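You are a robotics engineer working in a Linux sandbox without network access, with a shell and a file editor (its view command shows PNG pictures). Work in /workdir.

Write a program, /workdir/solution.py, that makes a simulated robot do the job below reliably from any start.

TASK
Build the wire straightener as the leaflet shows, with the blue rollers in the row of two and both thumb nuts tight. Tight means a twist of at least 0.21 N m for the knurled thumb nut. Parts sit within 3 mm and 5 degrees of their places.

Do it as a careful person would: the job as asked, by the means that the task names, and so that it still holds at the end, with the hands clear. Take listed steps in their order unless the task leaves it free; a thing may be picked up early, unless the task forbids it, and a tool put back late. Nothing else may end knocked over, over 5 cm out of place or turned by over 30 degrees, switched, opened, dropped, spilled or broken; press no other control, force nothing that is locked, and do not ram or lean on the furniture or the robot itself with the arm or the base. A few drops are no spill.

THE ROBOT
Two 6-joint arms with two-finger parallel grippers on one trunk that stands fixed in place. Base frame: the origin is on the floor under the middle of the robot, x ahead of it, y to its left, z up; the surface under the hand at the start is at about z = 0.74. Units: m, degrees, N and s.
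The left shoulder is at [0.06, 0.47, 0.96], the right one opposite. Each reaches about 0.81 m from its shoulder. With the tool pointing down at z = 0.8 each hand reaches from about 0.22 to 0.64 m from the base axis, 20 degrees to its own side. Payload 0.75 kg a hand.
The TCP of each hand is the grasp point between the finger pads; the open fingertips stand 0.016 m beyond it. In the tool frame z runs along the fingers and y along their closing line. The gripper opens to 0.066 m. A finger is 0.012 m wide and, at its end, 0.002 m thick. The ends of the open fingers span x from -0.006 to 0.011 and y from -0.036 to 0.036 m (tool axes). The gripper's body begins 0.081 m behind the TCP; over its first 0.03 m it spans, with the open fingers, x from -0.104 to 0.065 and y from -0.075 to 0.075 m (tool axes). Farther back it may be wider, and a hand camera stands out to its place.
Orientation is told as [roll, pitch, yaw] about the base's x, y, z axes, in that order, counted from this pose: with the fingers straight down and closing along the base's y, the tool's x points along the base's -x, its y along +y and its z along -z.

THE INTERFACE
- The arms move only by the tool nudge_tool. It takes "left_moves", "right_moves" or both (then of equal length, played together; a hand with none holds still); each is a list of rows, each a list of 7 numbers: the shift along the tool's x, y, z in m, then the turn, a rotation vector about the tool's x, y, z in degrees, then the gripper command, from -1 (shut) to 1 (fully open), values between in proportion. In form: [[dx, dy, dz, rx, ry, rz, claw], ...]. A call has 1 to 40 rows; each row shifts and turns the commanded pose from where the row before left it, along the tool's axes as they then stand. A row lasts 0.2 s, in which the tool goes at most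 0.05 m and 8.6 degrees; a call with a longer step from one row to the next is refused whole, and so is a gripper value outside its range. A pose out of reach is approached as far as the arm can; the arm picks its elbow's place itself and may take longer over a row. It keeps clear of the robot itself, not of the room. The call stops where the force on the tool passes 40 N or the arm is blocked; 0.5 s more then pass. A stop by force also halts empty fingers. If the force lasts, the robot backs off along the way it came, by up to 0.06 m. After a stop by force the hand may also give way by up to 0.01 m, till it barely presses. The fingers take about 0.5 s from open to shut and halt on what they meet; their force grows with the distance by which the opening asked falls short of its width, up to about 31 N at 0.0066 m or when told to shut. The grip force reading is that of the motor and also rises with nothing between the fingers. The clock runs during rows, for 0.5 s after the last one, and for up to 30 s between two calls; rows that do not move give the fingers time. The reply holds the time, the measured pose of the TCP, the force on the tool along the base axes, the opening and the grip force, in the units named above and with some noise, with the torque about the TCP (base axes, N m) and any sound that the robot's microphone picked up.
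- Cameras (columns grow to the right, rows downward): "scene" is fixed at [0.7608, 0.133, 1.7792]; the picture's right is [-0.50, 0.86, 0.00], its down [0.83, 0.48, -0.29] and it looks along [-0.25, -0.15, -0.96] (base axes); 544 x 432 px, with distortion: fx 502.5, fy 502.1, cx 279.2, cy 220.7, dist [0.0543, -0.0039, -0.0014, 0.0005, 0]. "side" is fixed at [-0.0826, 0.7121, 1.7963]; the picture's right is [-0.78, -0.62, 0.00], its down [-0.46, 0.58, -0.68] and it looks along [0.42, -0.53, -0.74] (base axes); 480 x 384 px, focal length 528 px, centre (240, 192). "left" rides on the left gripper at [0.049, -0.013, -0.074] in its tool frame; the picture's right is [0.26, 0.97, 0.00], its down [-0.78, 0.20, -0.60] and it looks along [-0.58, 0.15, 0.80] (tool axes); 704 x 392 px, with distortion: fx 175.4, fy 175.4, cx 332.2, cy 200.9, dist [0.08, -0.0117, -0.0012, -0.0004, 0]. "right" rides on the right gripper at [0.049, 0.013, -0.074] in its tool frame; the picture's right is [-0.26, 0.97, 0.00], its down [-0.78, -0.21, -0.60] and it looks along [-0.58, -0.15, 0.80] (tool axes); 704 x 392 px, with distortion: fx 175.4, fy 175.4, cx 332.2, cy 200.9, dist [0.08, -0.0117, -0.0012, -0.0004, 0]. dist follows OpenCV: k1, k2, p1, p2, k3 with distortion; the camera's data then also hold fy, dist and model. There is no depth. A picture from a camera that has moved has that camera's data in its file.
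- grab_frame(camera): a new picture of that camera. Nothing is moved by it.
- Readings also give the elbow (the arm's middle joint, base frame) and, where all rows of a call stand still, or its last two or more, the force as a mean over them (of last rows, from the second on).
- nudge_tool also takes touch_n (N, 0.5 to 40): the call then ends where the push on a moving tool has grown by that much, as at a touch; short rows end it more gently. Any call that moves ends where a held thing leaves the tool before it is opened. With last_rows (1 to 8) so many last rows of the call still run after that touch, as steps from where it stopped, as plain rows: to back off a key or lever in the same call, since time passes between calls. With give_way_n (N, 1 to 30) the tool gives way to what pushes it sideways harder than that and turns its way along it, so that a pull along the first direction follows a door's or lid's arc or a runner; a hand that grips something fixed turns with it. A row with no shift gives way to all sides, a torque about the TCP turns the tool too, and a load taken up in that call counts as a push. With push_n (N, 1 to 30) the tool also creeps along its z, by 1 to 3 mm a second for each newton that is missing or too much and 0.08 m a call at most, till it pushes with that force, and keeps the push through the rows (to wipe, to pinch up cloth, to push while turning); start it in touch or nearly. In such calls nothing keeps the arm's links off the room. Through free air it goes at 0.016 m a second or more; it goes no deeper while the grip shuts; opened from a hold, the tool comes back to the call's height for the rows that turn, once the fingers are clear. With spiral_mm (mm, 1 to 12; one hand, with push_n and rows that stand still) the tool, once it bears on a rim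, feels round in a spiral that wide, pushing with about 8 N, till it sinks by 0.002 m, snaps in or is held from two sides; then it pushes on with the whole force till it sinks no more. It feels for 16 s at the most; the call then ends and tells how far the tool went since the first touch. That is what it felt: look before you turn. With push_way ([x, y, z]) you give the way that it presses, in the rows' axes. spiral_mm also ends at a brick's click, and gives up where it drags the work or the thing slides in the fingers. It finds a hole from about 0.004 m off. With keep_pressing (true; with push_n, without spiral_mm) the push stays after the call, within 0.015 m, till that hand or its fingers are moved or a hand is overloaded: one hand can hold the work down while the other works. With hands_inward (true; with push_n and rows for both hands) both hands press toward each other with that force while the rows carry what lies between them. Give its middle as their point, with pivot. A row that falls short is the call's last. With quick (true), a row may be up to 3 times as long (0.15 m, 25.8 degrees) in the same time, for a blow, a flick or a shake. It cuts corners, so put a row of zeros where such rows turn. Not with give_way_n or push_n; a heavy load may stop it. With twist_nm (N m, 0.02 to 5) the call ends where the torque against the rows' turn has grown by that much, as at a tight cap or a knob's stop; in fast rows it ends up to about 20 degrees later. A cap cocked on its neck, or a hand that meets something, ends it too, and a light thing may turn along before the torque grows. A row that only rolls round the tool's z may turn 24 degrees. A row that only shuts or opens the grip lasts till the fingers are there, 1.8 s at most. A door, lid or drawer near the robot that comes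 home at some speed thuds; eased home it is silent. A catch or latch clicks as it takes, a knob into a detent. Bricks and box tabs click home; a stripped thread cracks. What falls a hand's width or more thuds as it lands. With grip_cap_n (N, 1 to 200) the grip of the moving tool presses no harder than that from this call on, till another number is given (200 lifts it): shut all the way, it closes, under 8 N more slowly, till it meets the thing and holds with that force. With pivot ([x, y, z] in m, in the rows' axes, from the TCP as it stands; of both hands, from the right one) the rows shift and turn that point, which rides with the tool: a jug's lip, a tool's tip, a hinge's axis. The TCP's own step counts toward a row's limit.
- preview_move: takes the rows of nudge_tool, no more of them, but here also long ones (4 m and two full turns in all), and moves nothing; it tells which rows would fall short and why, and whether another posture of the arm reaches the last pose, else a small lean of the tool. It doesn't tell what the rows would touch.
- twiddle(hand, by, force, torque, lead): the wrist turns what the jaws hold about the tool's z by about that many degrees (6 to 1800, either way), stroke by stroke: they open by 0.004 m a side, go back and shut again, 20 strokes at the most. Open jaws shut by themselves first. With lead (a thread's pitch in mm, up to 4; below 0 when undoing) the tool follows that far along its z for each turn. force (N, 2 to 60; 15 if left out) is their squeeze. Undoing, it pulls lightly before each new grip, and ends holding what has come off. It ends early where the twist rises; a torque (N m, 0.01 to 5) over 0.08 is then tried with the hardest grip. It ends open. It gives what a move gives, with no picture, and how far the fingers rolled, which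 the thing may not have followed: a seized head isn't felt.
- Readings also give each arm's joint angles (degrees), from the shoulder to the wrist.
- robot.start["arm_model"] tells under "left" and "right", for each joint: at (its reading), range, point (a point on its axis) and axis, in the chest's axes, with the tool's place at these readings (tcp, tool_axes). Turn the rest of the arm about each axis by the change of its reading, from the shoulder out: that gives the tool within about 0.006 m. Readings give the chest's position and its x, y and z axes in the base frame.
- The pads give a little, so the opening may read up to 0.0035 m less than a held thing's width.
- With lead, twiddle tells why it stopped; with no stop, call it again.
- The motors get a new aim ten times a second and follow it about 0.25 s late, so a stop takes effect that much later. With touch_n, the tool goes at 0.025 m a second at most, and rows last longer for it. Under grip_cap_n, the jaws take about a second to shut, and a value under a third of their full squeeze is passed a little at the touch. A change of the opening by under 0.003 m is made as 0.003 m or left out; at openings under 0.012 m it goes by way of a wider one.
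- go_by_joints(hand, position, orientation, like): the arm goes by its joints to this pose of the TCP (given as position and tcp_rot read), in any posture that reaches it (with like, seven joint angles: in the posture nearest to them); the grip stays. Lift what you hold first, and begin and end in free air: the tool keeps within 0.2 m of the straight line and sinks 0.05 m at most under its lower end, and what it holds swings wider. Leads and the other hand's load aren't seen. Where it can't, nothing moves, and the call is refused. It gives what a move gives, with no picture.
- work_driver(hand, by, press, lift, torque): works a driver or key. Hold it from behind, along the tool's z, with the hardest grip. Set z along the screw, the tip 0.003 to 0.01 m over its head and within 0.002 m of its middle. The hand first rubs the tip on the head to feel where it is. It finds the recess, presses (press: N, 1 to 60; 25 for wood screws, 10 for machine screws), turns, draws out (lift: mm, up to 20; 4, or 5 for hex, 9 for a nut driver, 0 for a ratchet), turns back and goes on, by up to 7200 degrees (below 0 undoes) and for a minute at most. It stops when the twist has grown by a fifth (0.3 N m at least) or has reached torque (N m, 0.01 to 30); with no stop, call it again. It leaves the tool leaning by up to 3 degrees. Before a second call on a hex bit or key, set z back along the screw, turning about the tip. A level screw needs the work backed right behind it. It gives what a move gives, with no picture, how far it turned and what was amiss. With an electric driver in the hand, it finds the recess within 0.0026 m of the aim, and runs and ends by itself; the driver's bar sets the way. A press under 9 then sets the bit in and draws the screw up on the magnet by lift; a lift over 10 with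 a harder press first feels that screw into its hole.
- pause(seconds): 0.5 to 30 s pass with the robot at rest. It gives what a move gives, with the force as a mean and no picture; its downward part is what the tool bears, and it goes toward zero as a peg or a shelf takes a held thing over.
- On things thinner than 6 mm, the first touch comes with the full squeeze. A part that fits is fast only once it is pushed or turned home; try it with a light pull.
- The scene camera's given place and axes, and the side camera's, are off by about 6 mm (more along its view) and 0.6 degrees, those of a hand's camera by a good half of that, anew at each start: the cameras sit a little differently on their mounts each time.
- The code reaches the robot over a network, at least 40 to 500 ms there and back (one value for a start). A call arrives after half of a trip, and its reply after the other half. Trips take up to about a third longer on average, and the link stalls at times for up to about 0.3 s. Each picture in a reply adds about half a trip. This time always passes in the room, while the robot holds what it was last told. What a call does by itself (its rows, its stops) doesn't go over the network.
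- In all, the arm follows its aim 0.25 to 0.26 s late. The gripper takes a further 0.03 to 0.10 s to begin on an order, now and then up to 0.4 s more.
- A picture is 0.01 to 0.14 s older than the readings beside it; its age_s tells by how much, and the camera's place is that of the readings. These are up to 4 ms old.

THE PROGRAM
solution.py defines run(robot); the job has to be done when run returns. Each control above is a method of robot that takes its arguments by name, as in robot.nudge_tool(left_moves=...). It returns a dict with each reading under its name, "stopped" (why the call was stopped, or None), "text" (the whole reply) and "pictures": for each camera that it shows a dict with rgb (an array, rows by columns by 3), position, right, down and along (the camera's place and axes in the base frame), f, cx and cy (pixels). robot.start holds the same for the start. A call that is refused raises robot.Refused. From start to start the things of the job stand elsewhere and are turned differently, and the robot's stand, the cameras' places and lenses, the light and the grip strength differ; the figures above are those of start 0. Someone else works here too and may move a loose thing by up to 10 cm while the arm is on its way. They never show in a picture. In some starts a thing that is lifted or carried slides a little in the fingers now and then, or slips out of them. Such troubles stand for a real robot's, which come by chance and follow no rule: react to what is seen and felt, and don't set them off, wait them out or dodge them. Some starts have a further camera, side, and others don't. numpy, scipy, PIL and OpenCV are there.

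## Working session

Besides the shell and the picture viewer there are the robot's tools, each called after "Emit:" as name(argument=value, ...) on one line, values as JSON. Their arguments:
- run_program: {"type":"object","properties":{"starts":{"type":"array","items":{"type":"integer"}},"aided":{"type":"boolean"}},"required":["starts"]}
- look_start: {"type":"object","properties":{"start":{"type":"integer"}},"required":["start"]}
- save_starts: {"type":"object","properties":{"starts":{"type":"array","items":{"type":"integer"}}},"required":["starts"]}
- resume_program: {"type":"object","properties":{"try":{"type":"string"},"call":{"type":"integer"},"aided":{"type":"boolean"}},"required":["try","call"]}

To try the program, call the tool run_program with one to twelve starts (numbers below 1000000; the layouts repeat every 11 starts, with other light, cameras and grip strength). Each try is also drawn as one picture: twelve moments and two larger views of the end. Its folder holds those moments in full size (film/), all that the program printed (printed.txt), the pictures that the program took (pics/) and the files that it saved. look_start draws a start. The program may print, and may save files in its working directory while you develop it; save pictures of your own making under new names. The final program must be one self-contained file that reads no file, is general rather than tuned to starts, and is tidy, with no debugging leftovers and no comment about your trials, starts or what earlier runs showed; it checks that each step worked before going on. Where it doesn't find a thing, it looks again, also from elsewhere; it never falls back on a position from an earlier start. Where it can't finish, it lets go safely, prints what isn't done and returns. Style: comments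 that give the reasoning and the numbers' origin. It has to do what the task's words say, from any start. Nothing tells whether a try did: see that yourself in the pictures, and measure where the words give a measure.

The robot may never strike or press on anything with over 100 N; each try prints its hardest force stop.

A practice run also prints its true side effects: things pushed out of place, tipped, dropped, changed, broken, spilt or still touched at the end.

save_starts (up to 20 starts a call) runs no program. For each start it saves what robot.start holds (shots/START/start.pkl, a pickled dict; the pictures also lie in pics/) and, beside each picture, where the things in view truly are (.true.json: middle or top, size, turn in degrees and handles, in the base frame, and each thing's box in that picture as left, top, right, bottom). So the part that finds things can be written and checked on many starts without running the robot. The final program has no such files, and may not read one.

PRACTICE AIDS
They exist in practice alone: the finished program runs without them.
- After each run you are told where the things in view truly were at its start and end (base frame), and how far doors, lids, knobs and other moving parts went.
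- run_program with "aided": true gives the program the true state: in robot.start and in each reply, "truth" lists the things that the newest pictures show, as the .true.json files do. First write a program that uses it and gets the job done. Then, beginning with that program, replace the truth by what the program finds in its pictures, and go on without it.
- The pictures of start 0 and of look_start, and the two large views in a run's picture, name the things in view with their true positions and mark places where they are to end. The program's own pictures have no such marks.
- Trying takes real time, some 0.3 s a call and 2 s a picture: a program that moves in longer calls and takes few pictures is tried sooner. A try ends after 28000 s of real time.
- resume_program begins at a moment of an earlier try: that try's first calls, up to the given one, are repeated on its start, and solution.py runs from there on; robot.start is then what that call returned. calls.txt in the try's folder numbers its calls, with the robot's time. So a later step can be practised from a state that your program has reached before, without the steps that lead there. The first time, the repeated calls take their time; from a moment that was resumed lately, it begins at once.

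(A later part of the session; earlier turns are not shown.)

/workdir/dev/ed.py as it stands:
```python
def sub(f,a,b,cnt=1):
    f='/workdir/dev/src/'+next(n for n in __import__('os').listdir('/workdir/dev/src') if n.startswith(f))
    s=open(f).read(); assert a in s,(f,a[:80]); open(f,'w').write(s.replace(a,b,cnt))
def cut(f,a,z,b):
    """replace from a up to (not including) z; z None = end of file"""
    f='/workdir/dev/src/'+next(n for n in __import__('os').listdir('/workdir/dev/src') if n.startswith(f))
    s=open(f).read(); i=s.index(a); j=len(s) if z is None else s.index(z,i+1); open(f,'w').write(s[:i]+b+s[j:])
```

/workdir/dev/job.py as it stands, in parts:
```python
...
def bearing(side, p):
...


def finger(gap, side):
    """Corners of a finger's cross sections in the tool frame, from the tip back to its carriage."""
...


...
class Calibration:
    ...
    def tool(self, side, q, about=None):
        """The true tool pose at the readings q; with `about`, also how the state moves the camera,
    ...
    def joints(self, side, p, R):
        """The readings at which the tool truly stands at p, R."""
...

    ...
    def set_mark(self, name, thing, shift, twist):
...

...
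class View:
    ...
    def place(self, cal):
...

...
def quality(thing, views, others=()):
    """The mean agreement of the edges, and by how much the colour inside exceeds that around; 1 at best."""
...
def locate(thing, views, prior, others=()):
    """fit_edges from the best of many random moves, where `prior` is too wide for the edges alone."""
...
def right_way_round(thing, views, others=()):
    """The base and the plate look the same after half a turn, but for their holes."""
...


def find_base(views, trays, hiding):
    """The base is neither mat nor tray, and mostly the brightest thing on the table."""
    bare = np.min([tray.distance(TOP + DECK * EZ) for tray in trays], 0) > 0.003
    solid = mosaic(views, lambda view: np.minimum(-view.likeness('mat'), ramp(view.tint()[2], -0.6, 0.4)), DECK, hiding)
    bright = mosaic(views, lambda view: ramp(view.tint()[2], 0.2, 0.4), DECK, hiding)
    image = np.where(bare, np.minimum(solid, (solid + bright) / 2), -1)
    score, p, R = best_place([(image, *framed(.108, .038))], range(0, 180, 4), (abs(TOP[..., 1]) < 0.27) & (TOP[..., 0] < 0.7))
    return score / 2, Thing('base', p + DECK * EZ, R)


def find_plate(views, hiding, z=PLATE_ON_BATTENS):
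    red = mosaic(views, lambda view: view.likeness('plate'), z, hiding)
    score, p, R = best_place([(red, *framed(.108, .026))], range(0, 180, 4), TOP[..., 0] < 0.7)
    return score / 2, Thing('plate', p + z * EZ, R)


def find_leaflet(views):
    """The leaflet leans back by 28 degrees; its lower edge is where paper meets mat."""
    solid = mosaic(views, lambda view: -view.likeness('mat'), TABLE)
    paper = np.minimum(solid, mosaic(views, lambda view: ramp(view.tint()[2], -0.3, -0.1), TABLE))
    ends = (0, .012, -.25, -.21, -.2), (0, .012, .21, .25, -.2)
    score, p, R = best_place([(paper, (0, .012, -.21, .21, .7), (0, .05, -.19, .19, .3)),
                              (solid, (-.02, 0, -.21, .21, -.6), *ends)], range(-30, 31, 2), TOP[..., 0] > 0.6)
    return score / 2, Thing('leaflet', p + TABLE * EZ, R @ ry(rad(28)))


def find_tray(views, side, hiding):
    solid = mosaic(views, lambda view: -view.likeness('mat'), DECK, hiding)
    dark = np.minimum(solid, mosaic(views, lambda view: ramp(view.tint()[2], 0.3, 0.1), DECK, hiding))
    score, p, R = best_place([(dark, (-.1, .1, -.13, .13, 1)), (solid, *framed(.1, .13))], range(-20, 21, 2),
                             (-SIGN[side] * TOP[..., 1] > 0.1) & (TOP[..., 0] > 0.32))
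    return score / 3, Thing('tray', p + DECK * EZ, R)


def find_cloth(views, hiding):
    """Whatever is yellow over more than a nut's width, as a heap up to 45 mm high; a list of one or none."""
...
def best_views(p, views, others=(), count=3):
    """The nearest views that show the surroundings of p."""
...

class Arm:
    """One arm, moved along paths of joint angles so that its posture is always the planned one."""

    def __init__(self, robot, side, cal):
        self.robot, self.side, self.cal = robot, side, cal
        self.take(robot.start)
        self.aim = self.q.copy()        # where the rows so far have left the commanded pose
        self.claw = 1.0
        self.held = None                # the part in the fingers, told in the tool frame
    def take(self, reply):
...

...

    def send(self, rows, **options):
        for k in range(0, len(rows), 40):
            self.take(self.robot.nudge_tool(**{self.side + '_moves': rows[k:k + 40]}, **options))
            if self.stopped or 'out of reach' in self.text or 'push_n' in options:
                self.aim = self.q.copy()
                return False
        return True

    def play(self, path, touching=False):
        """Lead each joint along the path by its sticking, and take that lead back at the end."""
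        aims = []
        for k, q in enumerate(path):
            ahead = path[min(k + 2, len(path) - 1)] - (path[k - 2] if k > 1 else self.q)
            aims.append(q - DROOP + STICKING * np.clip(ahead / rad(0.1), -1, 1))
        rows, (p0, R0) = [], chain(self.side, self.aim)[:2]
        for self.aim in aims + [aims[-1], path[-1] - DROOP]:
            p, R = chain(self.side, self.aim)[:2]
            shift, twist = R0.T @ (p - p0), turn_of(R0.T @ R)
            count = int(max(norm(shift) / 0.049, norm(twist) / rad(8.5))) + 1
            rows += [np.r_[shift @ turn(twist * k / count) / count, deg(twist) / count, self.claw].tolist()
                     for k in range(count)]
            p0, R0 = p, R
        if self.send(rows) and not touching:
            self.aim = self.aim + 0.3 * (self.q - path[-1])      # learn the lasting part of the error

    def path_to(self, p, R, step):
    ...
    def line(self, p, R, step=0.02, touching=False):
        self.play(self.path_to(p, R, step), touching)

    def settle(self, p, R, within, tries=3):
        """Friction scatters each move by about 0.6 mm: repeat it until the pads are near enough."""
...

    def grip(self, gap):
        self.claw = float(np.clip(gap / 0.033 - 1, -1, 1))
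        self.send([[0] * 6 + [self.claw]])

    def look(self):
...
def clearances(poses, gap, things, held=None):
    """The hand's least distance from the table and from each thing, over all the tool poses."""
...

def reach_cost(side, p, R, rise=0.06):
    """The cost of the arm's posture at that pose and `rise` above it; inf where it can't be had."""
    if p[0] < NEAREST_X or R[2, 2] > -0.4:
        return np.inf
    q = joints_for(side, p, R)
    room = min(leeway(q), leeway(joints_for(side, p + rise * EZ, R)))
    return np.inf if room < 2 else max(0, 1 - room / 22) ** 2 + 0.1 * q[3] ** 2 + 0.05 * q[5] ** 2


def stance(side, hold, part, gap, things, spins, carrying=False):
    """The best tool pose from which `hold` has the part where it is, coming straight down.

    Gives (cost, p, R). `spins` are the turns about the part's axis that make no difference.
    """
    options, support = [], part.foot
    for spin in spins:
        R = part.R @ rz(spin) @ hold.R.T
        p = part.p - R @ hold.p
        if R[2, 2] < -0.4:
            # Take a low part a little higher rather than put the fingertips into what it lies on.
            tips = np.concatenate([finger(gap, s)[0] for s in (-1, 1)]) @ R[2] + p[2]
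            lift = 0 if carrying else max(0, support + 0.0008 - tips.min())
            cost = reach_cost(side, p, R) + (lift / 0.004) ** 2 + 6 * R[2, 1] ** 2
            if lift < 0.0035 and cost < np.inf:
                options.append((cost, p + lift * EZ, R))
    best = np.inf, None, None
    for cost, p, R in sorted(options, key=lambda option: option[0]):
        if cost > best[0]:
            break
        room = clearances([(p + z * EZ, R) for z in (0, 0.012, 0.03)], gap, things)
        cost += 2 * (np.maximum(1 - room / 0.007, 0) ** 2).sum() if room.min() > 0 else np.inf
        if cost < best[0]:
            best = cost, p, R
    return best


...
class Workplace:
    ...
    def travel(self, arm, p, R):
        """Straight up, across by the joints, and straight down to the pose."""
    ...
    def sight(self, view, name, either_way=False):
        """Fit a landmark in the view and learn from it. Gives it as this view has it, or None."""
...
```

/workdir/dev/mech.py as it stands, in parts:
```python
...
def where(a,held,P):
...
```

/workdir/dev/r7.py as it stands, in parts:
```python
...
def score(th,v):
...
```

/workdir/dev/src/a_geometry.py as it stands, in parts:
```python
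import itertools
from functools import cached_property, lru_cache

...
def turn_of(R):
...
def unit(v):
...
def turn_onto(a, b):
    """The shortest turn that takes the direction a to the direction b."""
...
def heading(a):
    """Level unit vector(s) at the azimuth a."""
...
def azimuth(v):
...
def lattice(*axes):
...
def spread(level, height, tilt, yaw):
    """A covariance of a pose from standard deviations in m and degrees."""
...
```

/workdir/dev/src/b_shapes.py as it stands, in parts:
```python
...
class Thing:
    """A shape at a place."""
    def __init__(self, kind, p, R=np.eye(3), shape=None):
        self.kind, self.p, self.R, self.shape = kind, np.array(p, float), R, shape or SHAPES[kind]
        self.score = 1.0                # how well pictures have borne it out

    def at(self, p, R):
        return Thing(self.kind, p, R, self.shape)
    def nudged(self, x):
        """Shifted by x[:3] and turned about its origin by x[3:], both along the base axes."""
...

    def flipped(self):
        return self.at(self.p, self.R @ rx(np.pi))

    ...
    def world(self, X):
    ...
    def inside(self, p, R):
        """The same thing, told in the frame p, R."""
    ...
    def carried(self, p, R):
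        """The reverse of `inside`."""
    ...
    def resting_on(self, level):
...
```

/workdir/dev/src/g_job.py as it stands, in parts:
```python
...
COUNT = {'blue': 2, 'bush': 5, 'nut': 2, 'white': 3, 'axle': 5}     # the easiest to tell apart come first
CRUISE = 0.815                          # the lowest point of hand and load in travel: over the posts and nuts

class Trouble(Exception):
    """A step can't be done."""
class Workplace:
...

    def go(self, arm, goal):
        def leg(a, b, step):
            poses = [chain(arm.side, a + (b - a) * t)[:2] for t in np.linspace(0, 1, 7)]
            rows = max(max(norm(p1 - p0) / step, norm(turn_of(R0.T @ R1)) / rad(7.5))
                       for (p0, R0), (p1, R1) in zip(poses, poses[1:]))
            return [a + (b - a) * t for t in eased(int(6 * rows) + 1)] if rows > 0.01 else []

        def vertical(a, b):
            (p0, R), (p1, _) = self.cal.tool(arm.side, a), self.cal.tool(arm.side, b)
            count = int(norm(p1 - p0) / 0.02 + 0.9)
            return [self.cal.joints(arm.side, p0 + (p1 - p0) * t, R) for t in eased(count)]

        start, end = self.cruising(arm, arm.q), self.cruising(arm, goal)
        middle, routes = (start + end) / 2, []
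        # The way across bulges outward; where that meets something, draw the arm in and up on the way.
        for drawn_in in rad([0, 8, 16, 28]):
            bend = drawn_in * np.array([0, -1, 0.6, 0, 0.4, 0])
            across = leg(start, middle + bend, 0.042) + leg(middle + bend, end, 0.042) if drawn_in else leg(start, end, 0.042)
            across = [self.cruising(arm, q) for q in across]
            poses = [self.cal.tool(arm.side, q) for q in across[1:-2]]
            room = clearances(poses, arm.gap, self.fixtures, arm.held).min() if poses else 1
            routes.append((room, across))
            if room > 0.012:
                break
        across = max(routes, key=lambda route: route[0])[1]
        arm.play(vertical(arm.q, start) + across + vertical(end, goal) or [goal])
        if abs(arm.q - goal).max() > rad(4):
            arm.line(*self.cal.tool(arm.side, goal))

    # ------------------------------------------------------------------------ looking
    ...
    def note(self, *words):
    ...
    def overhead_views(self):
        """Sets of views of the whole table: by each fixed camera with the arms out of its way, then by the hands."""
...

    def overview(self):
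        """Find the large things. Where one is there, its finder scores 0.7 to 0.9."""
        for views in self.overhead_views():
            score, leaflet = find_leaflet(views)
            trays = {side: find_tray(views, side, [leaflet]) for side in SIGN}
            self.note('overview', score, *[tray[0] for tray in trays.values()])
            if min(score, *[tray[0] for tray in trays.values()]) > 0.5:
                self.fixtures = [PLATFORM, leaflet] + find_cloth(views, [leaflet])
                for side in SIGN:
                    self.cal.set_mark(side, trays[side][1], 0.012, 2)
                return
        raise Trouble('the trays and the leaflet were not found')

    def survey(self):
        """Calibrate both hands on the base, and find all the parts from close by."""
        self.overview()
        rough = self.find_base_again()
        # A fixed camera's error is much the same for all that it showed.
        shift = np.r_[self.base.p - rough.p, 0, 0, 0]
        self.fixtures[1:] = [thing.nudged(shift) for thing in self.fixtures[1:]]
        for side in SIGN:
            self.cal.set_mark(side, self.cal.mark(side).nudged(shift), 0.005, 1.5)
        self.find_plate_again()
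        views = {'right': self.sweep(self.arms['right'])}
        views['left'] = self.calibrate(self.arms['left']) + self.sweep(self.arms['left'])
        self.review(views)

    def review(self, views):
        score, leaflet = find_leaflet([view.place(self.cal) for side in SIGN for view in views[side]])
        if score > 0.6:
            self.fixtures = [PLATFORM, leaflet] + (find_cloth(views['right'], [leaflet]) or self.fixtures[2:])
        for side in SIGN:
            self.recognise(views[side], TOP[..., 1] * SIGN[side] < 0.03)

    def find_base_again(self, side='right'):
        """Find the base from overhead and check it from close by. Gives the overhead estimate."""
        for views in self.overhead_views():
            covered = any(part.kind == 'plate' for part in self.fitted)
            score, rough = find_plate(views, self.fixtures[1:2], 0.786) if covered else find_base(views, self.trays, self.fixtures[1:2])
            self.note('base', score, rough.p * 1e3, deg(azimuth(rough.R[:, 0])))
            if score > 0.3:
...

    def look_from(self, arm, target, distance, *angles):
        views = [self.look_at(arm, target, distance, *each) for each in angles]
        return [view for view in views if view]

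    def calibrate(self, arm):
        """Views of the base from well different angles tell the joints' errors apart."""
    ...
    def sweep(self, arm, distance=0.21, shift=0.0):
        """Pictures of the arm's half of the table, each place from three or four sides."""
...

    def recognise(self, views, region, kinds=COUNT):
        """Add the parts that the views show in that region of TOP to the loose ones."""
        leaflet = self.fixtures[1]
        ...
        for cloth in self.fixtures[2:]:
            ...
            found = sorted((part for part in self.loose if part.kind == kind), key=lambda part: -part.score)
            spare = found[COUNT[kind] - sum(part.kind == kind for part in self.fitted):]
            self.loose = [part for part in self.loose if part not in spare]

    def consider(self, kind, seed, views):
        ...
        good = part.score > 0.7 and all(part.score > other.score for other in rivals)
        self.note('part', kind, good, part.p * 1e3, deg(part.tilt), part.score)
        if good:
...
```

```bash
cd /workdir/dev; python3 - <<'E'
from ed import *
sub('a_','from functools','from collections import namedtuple\nfrom functools')
cut('f_','def stance(',None,'''Stance = namedtuple('Stance', 'cost spin p R', defaults=(np.inf, None, None, None))
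ANY_SPIN = rad(np.arange(0, 360, 15))


def stance(side, hold, part, gap, things, spins=None, carrying=False):
    """The best tool pose from which `hold` has the part where it is, coming straight down.

    `spins` are the turns about the part's axis that make no difference.
    """
    options, tips = [], np.concatenate([finger(gap, s)[0] for s in (-1, 1)])
    for spin in spins if spins is not None else [0] if part.kind == 'plate' else ANY_SPIN:
        R = part.R @ rz(spin) @ hold.R.T
        p = part.p - R @ hold.p
        if R[2, 2] < -0.4 and abs(R[2, 1]) < 0.55:
            # Take a low part a little higher rather than put the fingertips into what it lies on.
            lift = 0 if carrying else max(0, part.foot + 0.0008 - (tips @ R[2] + p[2]).min())
            cost = reach_cost(side, p, R) + (lift / 0.004) ** 2 + 6 * R[2, 1] ** 2
            if lift < 0.0035 and cost < np.inf:
                options.append(Stance(cost, spin, p + lift * EZ, R))
    best = Stance()
    things = [thing for thing in things if norm(thing.p - part.p) < thing.shape.radius + 0.25]
    for option in sorted(options):
        if option.cost > best.cost:
            break
        room = clearances([(option.p + z * EZ, option.R) for z in (0, 0.012, 0.03)], gap, things)
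        # Brushing the level top under the tips matters less than meeting anything else.
        cost = option.cost + 2 * (np.maximum(1 - room / 0.007, 0) ** 2).sum() if room.min() > 0 else np.inf
        if cost < best.cost:
            best = option._replace(cost=cost)
    return best


# ============================================================================ ways to hold a part

# The diameter where the pads go, how far above the part's middle that is, and its length.
GRIP = {'axle': (0.012, 0.0065, 0.045), 'bush': (0.016, 0.003, 0.02), 'white': (0.036, -0.001, 0.016),
        'blue': (0.036, -0.001, 0.016), 'nut': (0.028, -0.001, 0.015), 'plate': (0.052, 0.0015, None),
        'post': (0.015, 0.012, None)}
# A part let go at up to this tilt falls back on its foot: about half the angle at which it topples.
RIGHTS_ITSELF = {'axle': 2, 'bush': 26, 'white': 40, 'blue': 40, 'nut': 20, 'plate': 2}


def across(kind, slant, along=0.0, spin=0.0):
    """The part between the pads, its axis `slant` degrees off the fingers; above 0 the camera is low."""
    R = ry(rad(slant)) @ TOOL_DOWN
    height = GRIP[kind][1] + 0.002 * (kind == 'axle' and abs(slant) > 100)      # keep off the collar
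    # A nut has to lie on the axis of the wrist that turns it.
    p = PAD * [kind != 'nut', 1, 1] - R[:, 2] * height + R[:, 0] * along
    return Thing(kind, p, R @ rz(spin))


@lru_cache(None)
def holds(kind):
    if kind == 'plate':
        return [across(kind, slant, along, spin) for slant in (0, 12, 24, -12) for along in (0, 0.015, -0.015, 0.03, -0.03)
                for spin in (0, np.pi)]
    slants = (0, 12, 24, 36, 48, 60, 75, 90, 105, 120, 135, -20, -36, -47, -60, -75, -90, -105, -120, -135)
    return [across(kind, slant) for slant in slants] + [Thing(kind, PAD, rx(rad(a))) for a in (90, -90)]


def by_its_ends(hold):
    return abs(hold.R[1, 2]) > 0.7


def width_of(hold):
    return GRIP[hold.kind][2 if by_its_ends(hold) else 0]


def slant_of(hold):
    return deg(np.arctan2(-hold.R[0, 2], -hold.R[2, 2]))


def tilt_left(hold):
    """By how many degrees the held part stays off upright when the hand leans as far as the table lets it."""
    return 90 if by_its_ends(hold) else slant_of(hold) - np.clip(slant_of(hold), -36, 48)


def detour_cost(hold):
    """The cost of putting the part down, standing or else lying, to take it anew."""
    if abs(tilt_left(hold)) <= RIGHTS_ITSELF[hold.kind]:
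        return (14 if hold.kind == 'axle' else 7) + 2 * (tilt_left(hold) / RIGHTS_ITSELF[hold.kind]) ** 2
    return 11 + 2 * by_its_ends(hold) + abs(abs(slant_of(hold)) - 90) / 45 if abs(tilt_left(hold)) > 20 else np.inf


def squeezed(hold):
    """The hold once the pads have centred the part and turned it to fit between them."""
    axis = hold.R[:, 1 if hold.kind == 'plate' else 2]
    fitting = axis * [0, 1, 0] if hold.kind == 'plate' or by_its_ends(hold) else axis * [1, 0, 1]
    return hold.at(hold.p * [1, 0, 1], turn_onto(axis, unit(fitting)) @ hold.R)


# ============================================================================ towing the base

# Pulled by a post, the base follows like a trailer. Its friction alone would give a wheelbase of
# 0.14 m; the grip on the post stiffens that to about 0.19 m.
WHEELBASE = 0.19


def towed(back, ways):
    """The direction from the pulled post to the other one, at each point of each way."""
    rear, backs = ways[:, 0] + WHEELBASE * back, []
    for point in ways.transpose(1, 0, 2):
        backs.append(unit(rear - point))
        rear = point + WHEELBASE * backs[-1]
    return np.stack(backs, 1)


def awkwardness(middle, axis):
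    """0 for a base whose posts the right hand reaches upright and whose holes the left one reaches
    at a slight lean; above 2 the one or the other is in doubt."""
    def farthest(side, half):
        return np.maximum(*[norm((middle + s * half * axis - SHOULDER[side])[..., :2], axis=-1) for s in (-1, 1)])

    excess = [(farthest('right', 0.094) - 0.55) / 0.025, (farthest('left', 0.056) - 0.62) / 0.04,
              (0.29 - middle[..., 0] + 0.094 * abs(axis[..., 0])) / 0.025]
    return (np.maximum(excess, 0) ** 2).sum(0)


''')
sub('f_',"        # Brushing the level top under the tips matters less than meeting anything else.\n","")
sub('f_',"rise=0.06","rise=0.07")

sub('e_','''class Arm:''','''class Miss(Exception):
    """A step failed in a way that a new look around `where`, and a new try, may mend."""

    def __init__(self, why, where):
        super().__init__(why)
        self.where = where


class Arm:''')
cut('e_','    def send(self','    def play(','''    def send(self, rows, **options):
        """Play the rows. Tells whether the commanded pose is where they were to leave it."""
        for k in range(0, len(rows), 40):
            self.take(self.robot.nudge_tool(**{self.side + '_moves': rows[k:k + 40]}, **options))
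            cut_short = self.stopped or 'out of reach' in self.text or 'push_n' in options
            if cut_short:
                self.aim = self.q.copy()
            if self.held and self.claw == -1 and (self.gap < 0.005 or 'slip' in (self.stopped or '')):
                lost, self.held = self.load, None
                raise Miss(f'the {lost.kind} left the fingers', lost.p)
            if cut_short:
                return False
        return True

''')
sub('e_','''        if self.send(rows) and not touching:
            self.aim = self.aim + 0.3 * (self.q - path[-1])      # learn the lasting part of the error
''','''        done = self.send(rows)
        if done and not touching:
            # Learn the lasting part of the error; friction alone stays under a degree.
            error = self.q - path[-1]
            self.aim = self.aim + np.where(abs(error) > rad(1.2), 0.9, 0.3) * error
        return done
''')
sub('e_',"        self.play(self.path_to(p, R, step), touching)","        return self.play(self.path_to(p, R, step), touching)")
sub('e_','''    def grip(self, gap):
        self.claw = float(np.clip(gap / 0.033 - 1, -1, 1))
        self.send([[0] * 6 + [self.claw]])
''','''    def open_to(self, gap):
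        """Set the opening that the next rows ask for."""
        self.claw = float(np.clip(gap / 0.033 - 1, -1, 1))

    def grip(self, gap):
        self.open_to(gap)
        self.send([[0] * 6 + [self.claw]])

    def unload(self):
        """Take the strain out of the soft joints, so that the hand doesn't jump as it lets go."""
        self.play([self.q.copy()], touching=True)

    def let_go(self):
        width, self.held = self.gap, None
        self.unload()
        self.grip(width + 0.008)
''')
sub('g_','''    def go(self, arm, goal):
''','''    def go(self, arm, goal):
        for _ in range(3):
            arm.play(self.route(arm, goal))
            if abs(arm.q - goal).max() < rad(2.5):
                return
        raise Miss('the arm did not get there', self.cal.tool(arm.side, goal)[0])

    def route(self, arm, goal):
''')
sub('g_','''        arm.play(vertical(arm.q, start) + across + vertical(end, goal) or [goal])
        if abs(arm.q - goal).max() > rad(4):
            arm.line(*self.cal.tool(arm.side, goal))
''','''        return vertical(arm.q, start) + across + vertical(end, goal) or [goal]
''')
cut('g_','    def overview(self):','    def look_from(','''    def overview(self):
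        """Find the large things. Where one is there, its finder scores 0.7 to 0.9."""
        for views in self.overhead_views():
            leaflet = find_leaflet(views)
            trays = [find_tray(views, side, [leaflet]) for side in SIGN]
            base, plate = find_base(views, trays, [leaflet]), find_plate(views, [leaflet])
            self.note('overview', *[thing.score for thing in (leaflet, base, plate, *trays)])
            if all(thing.score > 0.5 for thing in (leaflet, base, plate, *trays)):
                self.fixtures, self.loose = [PLATFORM, leaflet] + find_cloth(views, [leaflet]), [plate]
                for name, mark in zip(self.cal.MARKS, [base] + trays):
                    self.cal.set_mark(name, mark, 0.012, 2)
                return
        raise Trouble('the base, the plate, the trays and the leaflet were not all found')

    def survey(self):
        """Calibrate both hands on the base, and find all the parts from close by."""
        for _ in range(3):
            self.overview()
            rough = self.base
            if len(self.calibrate(self.arms['right'])) > 2:
                break
        else:
            raise Trouble('the hand camera did not find the base')
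        # A fixed camera's error is much the same for all that it showed.
        shift = np.r_[self.base.p - rough.p, 0, 0, 0]
        self.fixtures[1:] = [thing.nudged(shift) for thing in self.fixtures[1:]]
        for side in SIGN:
            self.cal.set_mark(side, self.cal.mark(side).nudged(shift), 0.005, 1.5)
        self.measure_plate(self.loose.pop().nudged(shift))
        views = {'right': self.sweep(self.arms['right'])}
        views['left'] = self.calibrate(self.arms['left']) + self.sweep(self.arms['left'])
        self.review(views)

    def review(self, views):
        leaflet = find_leaflet([view.place(self.cal) for side in SIGN for view in views[side]])
        if leaflet.score > 0.6:
            self.fixtures = [PLATFORM, leaflet] + (find_cloth(views['right'], [leaflet]) or self.fixtures[2:])
        for side in SIGN:
            self.recognise(views[side], TOP[..., 1] * SIGN[side] < 0.03, COUNT)

    def find_base_again(self):
        """Find the base from overhead, by the red plate once that is on it, and then from close by."""
        covered = any(part.kind == 'plate' for part in self.fitted)
        for views in self.overhead_views():
            hiding = self.fixtures[1:2]
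            rough = find_plate(views, hiding, DECK + 0.03) if covered else find_base(views, self.trays, hiding)
            self.note('base', rough.score, rough.p * 1e3, deg(azimuth(rough.R[:, 0])))
            if rough.score > 0.3:
                self.cal.set_mark('base', rough, 0.012, 2)
                if len(self.calibrate(self.nearest_arm(rough.p))) > 2:
                    return
        raise Trouble('the base was not found')

    def measure_plate(self, rough):
        """Add the plate to the loose parts if two close views bear it out."""
        views = self.look_from(self.nearest_arm(rough.p), rough.p, 0.18, (0, 20, 0), (30, 35, 40))
        for first in (spread(0.008, 0.001, 0.3, 2), spread(0.012, 0.012, 4, 3)) if views else ():
            plate = rough
            for prior in (first, spread(0.002, 0.001, 0.3, 1)):
                plate = right_way_round(plate.nudged(locate(plate, views, prior)[0]), views)
            plate.score, plate.sure = sum(quality(plate, views)), True
            self.note('plate', plate.p * 1e3, deg(plate.tilt), plate.score)
            if plate.score > 1.5:
                self.loose.append(plate)
                return

    def nearest_arm(self, p):
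        return self.arms['left' if p[1] > -0.02 else 'right']

''')
sub('g_',"def recognise(self, views, region, kinds=COUNT):","def recognise(self, views, region, kinds):")
sub('g_',"""            spare = found[COUNT[kind] - sum(part.kind == kind for part in self.fitted):]
""","""            spare = found[self.left_to_fit(kind):]
""")
s=open('src/g_job.py').read().rstrip('\n')+'''

    def left_to_fit(self, kind):
        return COUNT[kind] - sum(part.kind == kind for part in self.fitted)

    def lacking(self):
        return [kind for kind in COUNT if sum(part.kind == kind for part in self.loose) < self.left_to_fit(kind)]

    def seen_again(self, part, views):
        """The part as the views have it, near where it was, with its score."""
        others = self.hiding(part.p, but=part)
        for view in views:
            view.blanks = self.fixtures[1:]
        if part.kind == 'plate':
            prior = spread(0.003, 0.0015, 0.5, 1.5)
        else:
            prior = spread(0.004, 0.0007, 0.3, 0.3) if part.upright else spread(0.004, 0.001, 3, 7)
        seen = part.nudged(locate(part, views, prior, others)[0])
        seen.score, seen.sure = sum(quality(seen, views, others)), part.sure
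        self.note('again', part.kind, seen.p * 1e3, (seen.p - part.p) * 1e3, deg(seen.tilt), *quality(seen, views, others))
        return seen

    def look_around(self, p, radius):
        """Bring what is known within `radius` of p up to date, from several sides."""
        arm, p = self.nearest_arm(p), np.r_[p[:2], 0.752]
        arm.open_to(0.066)
        if radius < 0.05:
            views = self.look_from(arm, p, 0.14, (-35, 30, -40), (0, 8, 0), (35, 30, 40))
        else:
            spots = [p] + list(p + 0.6 * radius * heading(np.arange(6) * np.pi / 3))
            views = [view for spot in spots for view in self.look_from(arm, np.r_[max(spot[0], 0.26), spot[1:]], 0.18, ())]
        for part in [part for part in self.loose if norm((part.p - p)[:2]) < radius]:
            near = best_views(part.p, views, self.hiding(part.p, but=part))
            if near and self.seen_again(part, near).score < 0.85:
                self.loose.remove(part)
        known = list(self.loose)
        if views:
            self.recognise(views, norm((TOP - p)[..., :2], axis=2) < radius, self.lacking())
        for part in self.loose:
            part.sure |= part not in known and (radius < 0.05 or part.score > 1.2)

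    def search(self, kind):
        """Go over the whole table for parts of that kind, from other places each time."""
        if kind == 'plate':
            for views in self.overhead_views():
                self.measure_plate(find_plate(views, self.fixtures[1:2]))
                if any(part.kind == kind for part in self.loose):
                    return
        for distance, shift in ((0.2, 0.07), (0.17, 0.035), (0.24, 0.1)) if kind != 'plate' else ():
            for side in list(SIGN)[::1 if kind in ('axle', 'bush') else -1]:
                self.arms[side].open_to(0.066)
                self.recognise(self.sweep(self.arms[side], distance, shift), TOP[..., 1] * SIGN[side] < 0.06, self.lacking())
                if any(part.kind == kind for part in self.loose):
                    return
        raise Trouble(f'no further {NAME[kind]} was found')


'''
open('src/g_job.py','w').write(s)
sub('g_',"CRUISE =","""NAME = {'axle': 'axle', 'bush': 'bush', 'white': 'white roller', 'blue': 'blue roller', 'plate': 'top plate', 'nut': 'thumb nut'}
CRUISE =""")
sub('g_',"        self.note('part', kind, good","        part.sure = part.upright and part.score > 1.1\n        self.note('part', kind, good")
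sub('b_',"""borne it out
""","""borne it out
        self.sure = False               # needs no closer look
""")
sub('b_',"""    def flipped(self):""","""    def scored(self, score):
        self.score = score
        return self

    def flipped(self):""")
sub('d_',"return score / 2, Thing('base', p + DECK * EZ, R)","return Thing('base', p + DECK * EZ, R).scored(score / 2)")
sub('d_',"return score / 2, Thing('plate', p + z * EZ, R)","return Thing('plate', p + z * EZ, R).scored(score / 2)")
sub('d_',"return score / 2, Thing('leaflet', p + TABLE * EZ, R @ ry(rad(28)))","return Thing('leaflet', p + TABLE * EZ, R @ ry(rad(28))).scored(score / 2)")
sub('d_',"return score / 3, Thing('tray', p + DECK * EZ, R)","return Thing('tray', p + DECK * EZ, R).scored(score / 3)")
E
cat > src/h_build.py <<'E'
# ============================================================================ handling the parts

Plan = namedtuple('Plan', 'cost side hold part stance direct', defaults=(np.inf,) + (None,) * 5)
SPARE_ROOM = {'left': np.array([0.34, 0.22, TABLE]), 'right': np.array([0.34, -0.26, TABLE])}


class Handler(Workplace):
    """Takes parts up and puts them down."""

    def seat_stance(self, side, hold, seat):
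        if by_its_ends(hold) or abs(slant_of(hold)) > (4 if hold.kind == 'nut' else 62):
            return Stance()
        # What the part goes onto lies inside it, clear of the fingers.
        things = [thing for thing in self.things() if thing.kind not in COUNT or norm((thing.p - seat.p)[:2]) > 0.01]
        return stance(side, hold, seat, width_of(hold) + 0.006, things, carrying=True)

    def plan(self, parts, seat=None):
        """The cheapest way to take one of the parts, for that seat or else to put it aside."""
        options = []
        for side in SIGN:
            for hold in holds(parts[0].kind):
                direct = self.seat_stance(side, hold, seat).cost if seat else np.inf
                detour = detour_cost(hold)
                # Far from its middle the plate would sag in the fingers.
                extra = (slant_of(hold) / 90) ** 2 + (hold.kind == 'plate') * (norm(hold.p - PAD) / 0.02) ** 2
                options.append((min(direct, detour) + extra, side, hold, direct < detour))
        best = Plan()
        for onward, side, hold, direct in sorted(options, key=lambda option: option[0]):
            for part in parts if onward < best.cost else ():
                for either in (part, part.flipped())[:1 + (part.kind in SYMMETRIC and part.tilt > 1)]:
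                    pose = stance(side, hold, either, width_of(hold) + 0.01, self.things(but=part))
                    if onward + pose.cost < best.cost:
                        part.R, best = either.R, Plan(onward + pose.cost, side, hold, either, pose, direct)
                        best = best._replace(part=part, stance=pose._replace(spin=pose.spin))
        return best
E
echo ok
```

```text
ok
```

```bash
cd /workdir/dev; python3 - <<'E'
from ed import *
sub('f_','''def tilt_left(hold):''','''def head_up(hold):
    """A roller has no foot: count that face as its top which is turned to the wrist."""
    return hold.flipped() if hold.kind in SYMMETRIC and hold.R[2, 2] > 0 else hold


def tilt_left(hold):''')
sub('f_',"return hold.at(hold.p * [1, 0, 1], turn_onto(axis, unit(fitting)) @ hold.R)","return head_up(hold.at(hold.p * [1, 0, 1], turn_onto(axis, unit(fitting)) @ hold.R))")
E
cat > src/h_build.py <<'E'
# ============================================================================ taking up and putting down

Plan = namedtuple('Plan', 'cost side hold part stance direct', defaults=(np.inf,) + (None,) * 5)
SPARE_ROOM = {'left': np.array([0.34, 0.22, TABLE]), 'right': np.array([0.34, -0.26, TABLE])}


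class Handler(Workplace):
    """Takes parts up, puts them aside and tows the base."""

    def seat_stance(self, side, hold, seat):
        if by_its_ends(hold) or abs(slant_of(hold)) > (6 if hold.kind == 'nut' else 62):
            return Stance()
        return stance(side, hold, seat, width_of(hold) + 0.006, self.things(), carrying=True)

    def plan(self, parts, seat=None):
        """The cheapest way to take one of the parts, for that seat or else to put it aside."""
        options = []
        for side in SIGN:
            for hold in holds(parts[0].kind):
                direct = self.seat_stance(side, head_up(hold), seat).cost if seat else np.inf
                detour = detour_cost(head_up(hold))
                # Held far from its middle, the plate would sag in the fingers.
                sag = (hold.kind == 'plate') * (norm(hold.p - PAD) / 0.02) ** 2
                options.append((min(direct, detour) + sag + (slant_of(head_up(hold)) / 90) ** 2, side, hold, direct < detour))
        best = Plan()
        for onward, side, hold, direct in sorted(options, key=lambda option: option[0]):
            for part in parts if onward < best.cost else ():
                pose = stance(side, hold, part, width_of(hold) + 0.01, self.things(but=part))
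                if onward + pose.cost < best.cost:
                    best = Plan(onward + pose.cost, side, hold, part, pose, direct)
        return best

    def doubt(self, part):
        """Forget the part and look closely at where it was."""
        self.loose.remove(part)
        if part.kind == 'plate':
            return self.measure_plate(part)
        self.look_around(part.p, 0.03)
        if not any(norm(other.p - part.p) < 0.03 for other in self.loose if other.kind == part.kind):
            self.false_finds[part.kind].append(part.p)
            if part.sure:               # it was there, so it has been moved
                self.look_around(part.p, 0.13)

    def take(self, parts, seat=None):
        """Take one of the parts up and give the plan for that; None if a closer look came first."""
        plan = self.plan(parts, seat)
        part = plan.part or min(parts, key=lambda part: part.sure)
        self.note('plan', part.kind, part.p * 1e3, deg(part.tilt), part.sure, plan.cost, plan.side, plan.hold and slant_of(plan.hold), plan.direct)
        if not part.sure:
            return self.doubt(part)
        if not plan.part:
            return self.make_room(parts)
        arm, opening = self.arms[plan.side], width_of(plan.hold) + 0.01
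        arm.open_to(opening)
        self.travel(arm, plan.stance.p + 0.035 * EZ, plan.stance.R)
        # Seen from the posture of the grasp, the errors of the arm's model all but cancel.
        seen = self.seen_again(part, [arm.look()])
        if seen.score < 0.75:
            return self.doubt(part)
        self.loose[self.loose.index(part)] = seen
        pose = stance(arm.side, plan.hold, seen, opening, self.things(but=seen), [plan.stance.spin])
        if pose.cost == np.inf or norm(seen.p - part.p) > 0.008:
            return None
        arm.play(arm.path_to(pose.p + 0.02 * EZ, pose.R, 0.01) + arm.path_to(pose.p, pose.R, 0.006, pose.p + 0.02 * EZ))
        arm.settle(pose.p, pose.R, 0.0012, 2)
        hold = seen.inside(*arm.pose)
        arm.grip(0)
        self.note('gripped', arm.gap * 1e3, (hold.p - plan.hold.p) * 1e3)
        if not -0.0045 < arm.gap - width_of(plan.hold) < 0.007:
            arm.grip(opening)
            seen.sure = False
            raise Miss(f'the fingers missed the {NAME[part.kind]}', seen.p)
        arm.held = squeezed(hold)
        self.loose.remove(seen)
        return plan

    def make_room(self, parts):
        """None of the parts can be taken: put aside the nearest neighbour that can."""
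        near = sorted((min(norm(other.p - part.p) for part in parts), k) for k, other in enumerate(self.loose)
                      if other.kind not in (parts[0].kind, 'plate'))
        for other in [self.loose[k] for distance, k in near if distance < 0.08]:
            if self.plan([other]).part:
                return self.clear_away(other)
        for part in parts:
            part.sure = False
        raise Miss(f'the {NAME[parts[0].kind]} is out of reach', parts[0].p)

    def clear_away(self, part, keep_off=()):
        plan = self.take([part])
        if plan:
            self.put_aside(self.arms[plan.side], keep_off)

    def free_spots(self, side, keep_off):
        """Places on the bare table near the arm, the roomiest first."""
        spots = (SPARE_ROOM[side] + lattice(np.arange(-0.06, 0.061, 0.03), np.arange(-0.12, 0.181, 0.03), [0.01])).reshape(-1, 3)
        room = np.min([thing.distance(spots) for thing in self.things() + list(keep_off)], 0)
        return spots[np.argsort(0.15 * norm(spots - SPARE_ROOM[side], axis=1) - np.minimum(room, 0.07))[:6]]

    def put_down_options(self, side, hold, spot):
        """The cost and tool axes of each way to put the part down there, and how it will then rest."""
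        if abs(tilt_left(hold)) <= RIGHTS_ITSELF[hold.kind] + 4:
            tilt = tilt_left(hold) * (abs(tilt_left(hold)) < 60)
            righted = hold.at(hold.p, ry(rad(-tilt)) @ hold.R)
            ways = [(0, righted, Thing(hold.kind, spot, rz(np.pi / 2)))]
        else:
            # With its top toward the shoulder, the leaning hand can take it for the last move.
            home = bearing(side, spot) + np.pi
            ways = [((off / 50) ** 2, hold, Thing(hold.kind, spot, rz(home + rad(off)) @ ry(rad(RESTING[hold.kind][1]))))
                    for off in range(-160, 181, 20)]
        for cost, how, part in ways:
            part = part.resting_on(TABLE)
            pose = stance(side, how, part.nudged(np.r_[0.003 * EZ, 0, 0, 0]), width_of(hold) + 0.008, self.things(), carrying=True)
            yield cost + pose.cost, pose, part

    def put_aside(self, arm, keep_off=()):
        for spot in self.free_spots(arm.side, keep_off):
            cost, pose, part = min(self.put_down_options(arm.side, arm.held, spot), key=lambda option: option[0])
            if cost < np.inf:
                break
        else:
            raise Trouble(f'there is no room to put the {NAME[arm.held.kind]} down')
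        self.travel(arm, pose.p + 0.025 * EZ, pose.R)
        self.check_hold(arm, arm.look())
        p = pose.p + EZ * (TABLE - arm.held.carried(pose.p, pose.R).foot)
        arm.line(p, pose.R, 0.006, touching=True)
        if arm.load.foot > TABLE + 0.001:
            arm.line(p - 0.001 * EZ, pose.R, 0.003, touching=True)
        part = part.at(np.r_[arm.load.p[:2], part.p[2]], part.R)
        self.note('aside', part.kind, part.p * 1e3, deg(arm.load.tilt), (arm.load.foot - TABLE) * 1e3)
        part.sure = True
        arm.let_go()
        self.loose.append(part)
        arm.line(p + 0.04 * EZ, pose.R, 0.01)

    def check_hold(self, arm, view):
        """Measure how the part sits in the fingers; it may have slid."""
        R = view.tool[1]
        axes = np.kron(np.eye(2), R)
        load, fits = arm.held.carried(*view.tool), []
        for slide in (1, 3):
            prior = axes @ np.diag(np.r_[0.0015 * slide, 0.0006, 0.001 * slide, rad([0.7, 2 * slide, 0.7])] ** 2) @ axes.T
            seen = load.nudged(locate(load, [view], prior)[0])
            fits.append((quality(seen, [view])[0] - 0.03 * slide, seen))
            if fits[0][0] > 0.55:
                break
        edges, seen = max(fits, key=lambda fit: fit[0])
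        hold = seen.inside(*view.tool)
        self.note('hold', edges, (hold.p - arm.held.p) * 1e3, deg(turn_of(hold.R @ arm.held.R.T)))
        if edges > 0.3:
            arm.held = hold

    # ------------------------------------------------------------------------ towing

    def plan_tow(self):
        """The best way to pull the base by one of its posts to where both hands can work on it."""
        base, options = self.base, []
        goals = lattice(np.arange(0.285, 0.48, 0.015), np.arange(-0.2, 0.08, 0.015), [DECK]).reshape(-1, 1, 1, 3)
        t, bows = np.linspace(0, 1, 17)[:, None], np.linspace(-1.2, 1.2, 7)[:, None, None]
        for end, post in enumerate(self.posts):
            chord = goals - post.p
            ways = (post.p + t * chord + t * (1 - t) * bows * np.cross(EZ, chord)).reshape(-1, len(t), 3)
            backs, steps = towed(unit(base.p - post.p), ways), np.diff(ways, axis=1)
            pushed = (unit(steps) * backs[:, 1:]).sum(2).max(1)         # a pushed trailer jackknifes
            costs = awkwardness(ways[:, -1] + 0.094 * backs[:, -1], backs[:, -1]) + 3 * norm(steps, axis=2).sum(1)
            costs += np.where((pushed > 0.35) | (ways[..., 0].min(1) < 0.28), np.inf, angle_sum(steps) ** 2 / 4)
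            options += [(costs[k], end, ways[k], backs[k]) for k in np.argsort(costs)[:150] if costs[k] < np.inf]
        outline, best = base.shape.skin[base.shape.skin[:, 2] == 0][::5] - 0.005 * EZ, (np.inf,)
        parts = [part for part in self.loose if part.kind != 'plate']
        for cost, end, way, backs in sorted(options, key=lambda option: option[0]):
            if cost > best[0]:
                break
            poses = [base.at(p + 0.094 * back, rz(azimuth(back) + np.pi * end)) for p, back in zip(way[::2], backs[::2])]
            # What lies close by at the start is in the way only if the base comes closer still.
            swept = np.array([pose.world(outline) for pose in poses])
            for thing in self.trays + self.fixtures[1:2]:
                gaps = thing.distance(swept).min(1)
                cost += (max(min(gaps[0], 0.012) - gaps.min(), 0) / 0.008) ** 2
            gaps = np.array([pose.distance(np.reshape([np.r_[part.p[:2], 0.75] for part in parts], (-1, 3))) for pose in poses])
            in_the_way = [part for part, gap in zip(parts, gaps.T) if gap.min() < min(gap[0] - 0.004, part.shape.radius + 0.012)]
            cost += 1.2 * len(in_the_way)
            post = Thing('post', way[0], rz(azimuth(way[len(way) // 2] - way[0])))
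            for side, slant in itertools.product(SIGN, (0, 15, 28)) if cost < best[0] else ():
                # The pads' faces take the pull, so the fingers close along it.
                pose = stance(side, across('post', slant), post, 0.036, self.things(), rad([90, 70, 110, -90, -70, -110]))
                if pose.cost < np.inf:
                    total = cost + pose.cost / 2 + reach_cost(side, pose.p + way[-1] - way[0], pose.R) + (side == 'right') / 2
                    if total < best[0]:
                        best = total, self.arms[side], pose, way, poses, in_the_way
        if best[0] == np.inf:
            raise Trouble('the base cannot be brought within reach')
        self.note('tow', best[0], best[1].side, best[3][0] * 1e3, best[3][-1] * 1e3, best[4][-1].p * 1e3, deg(azimuth(best[4][-1].R[:, 0])), awkwardness(best[4][-1].p, best[4][-1].R[:, 0]), [part.kind for part in best[5]])
        return best[1:]

    def tow(self, arm, pose, way):
        arm.open_to(0.036)
        self.travel(arm, pose.p + 0.05 * EZ, pose.R)
        base = self.sight(arm.look(), 'base')
        if not base:
            return
        way = way + min(base.world(POSTS) - way[0], key=norm) * np.linspace(1, 0, len(way))[:, None]
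        path = [self.cal.joints(arm.side, pose.p + point - way[0] + way[0] - pose.p - pose.R @ across('post', 0).p, pose.R) for point in way]
E
echo
```

```text
(no output)
```

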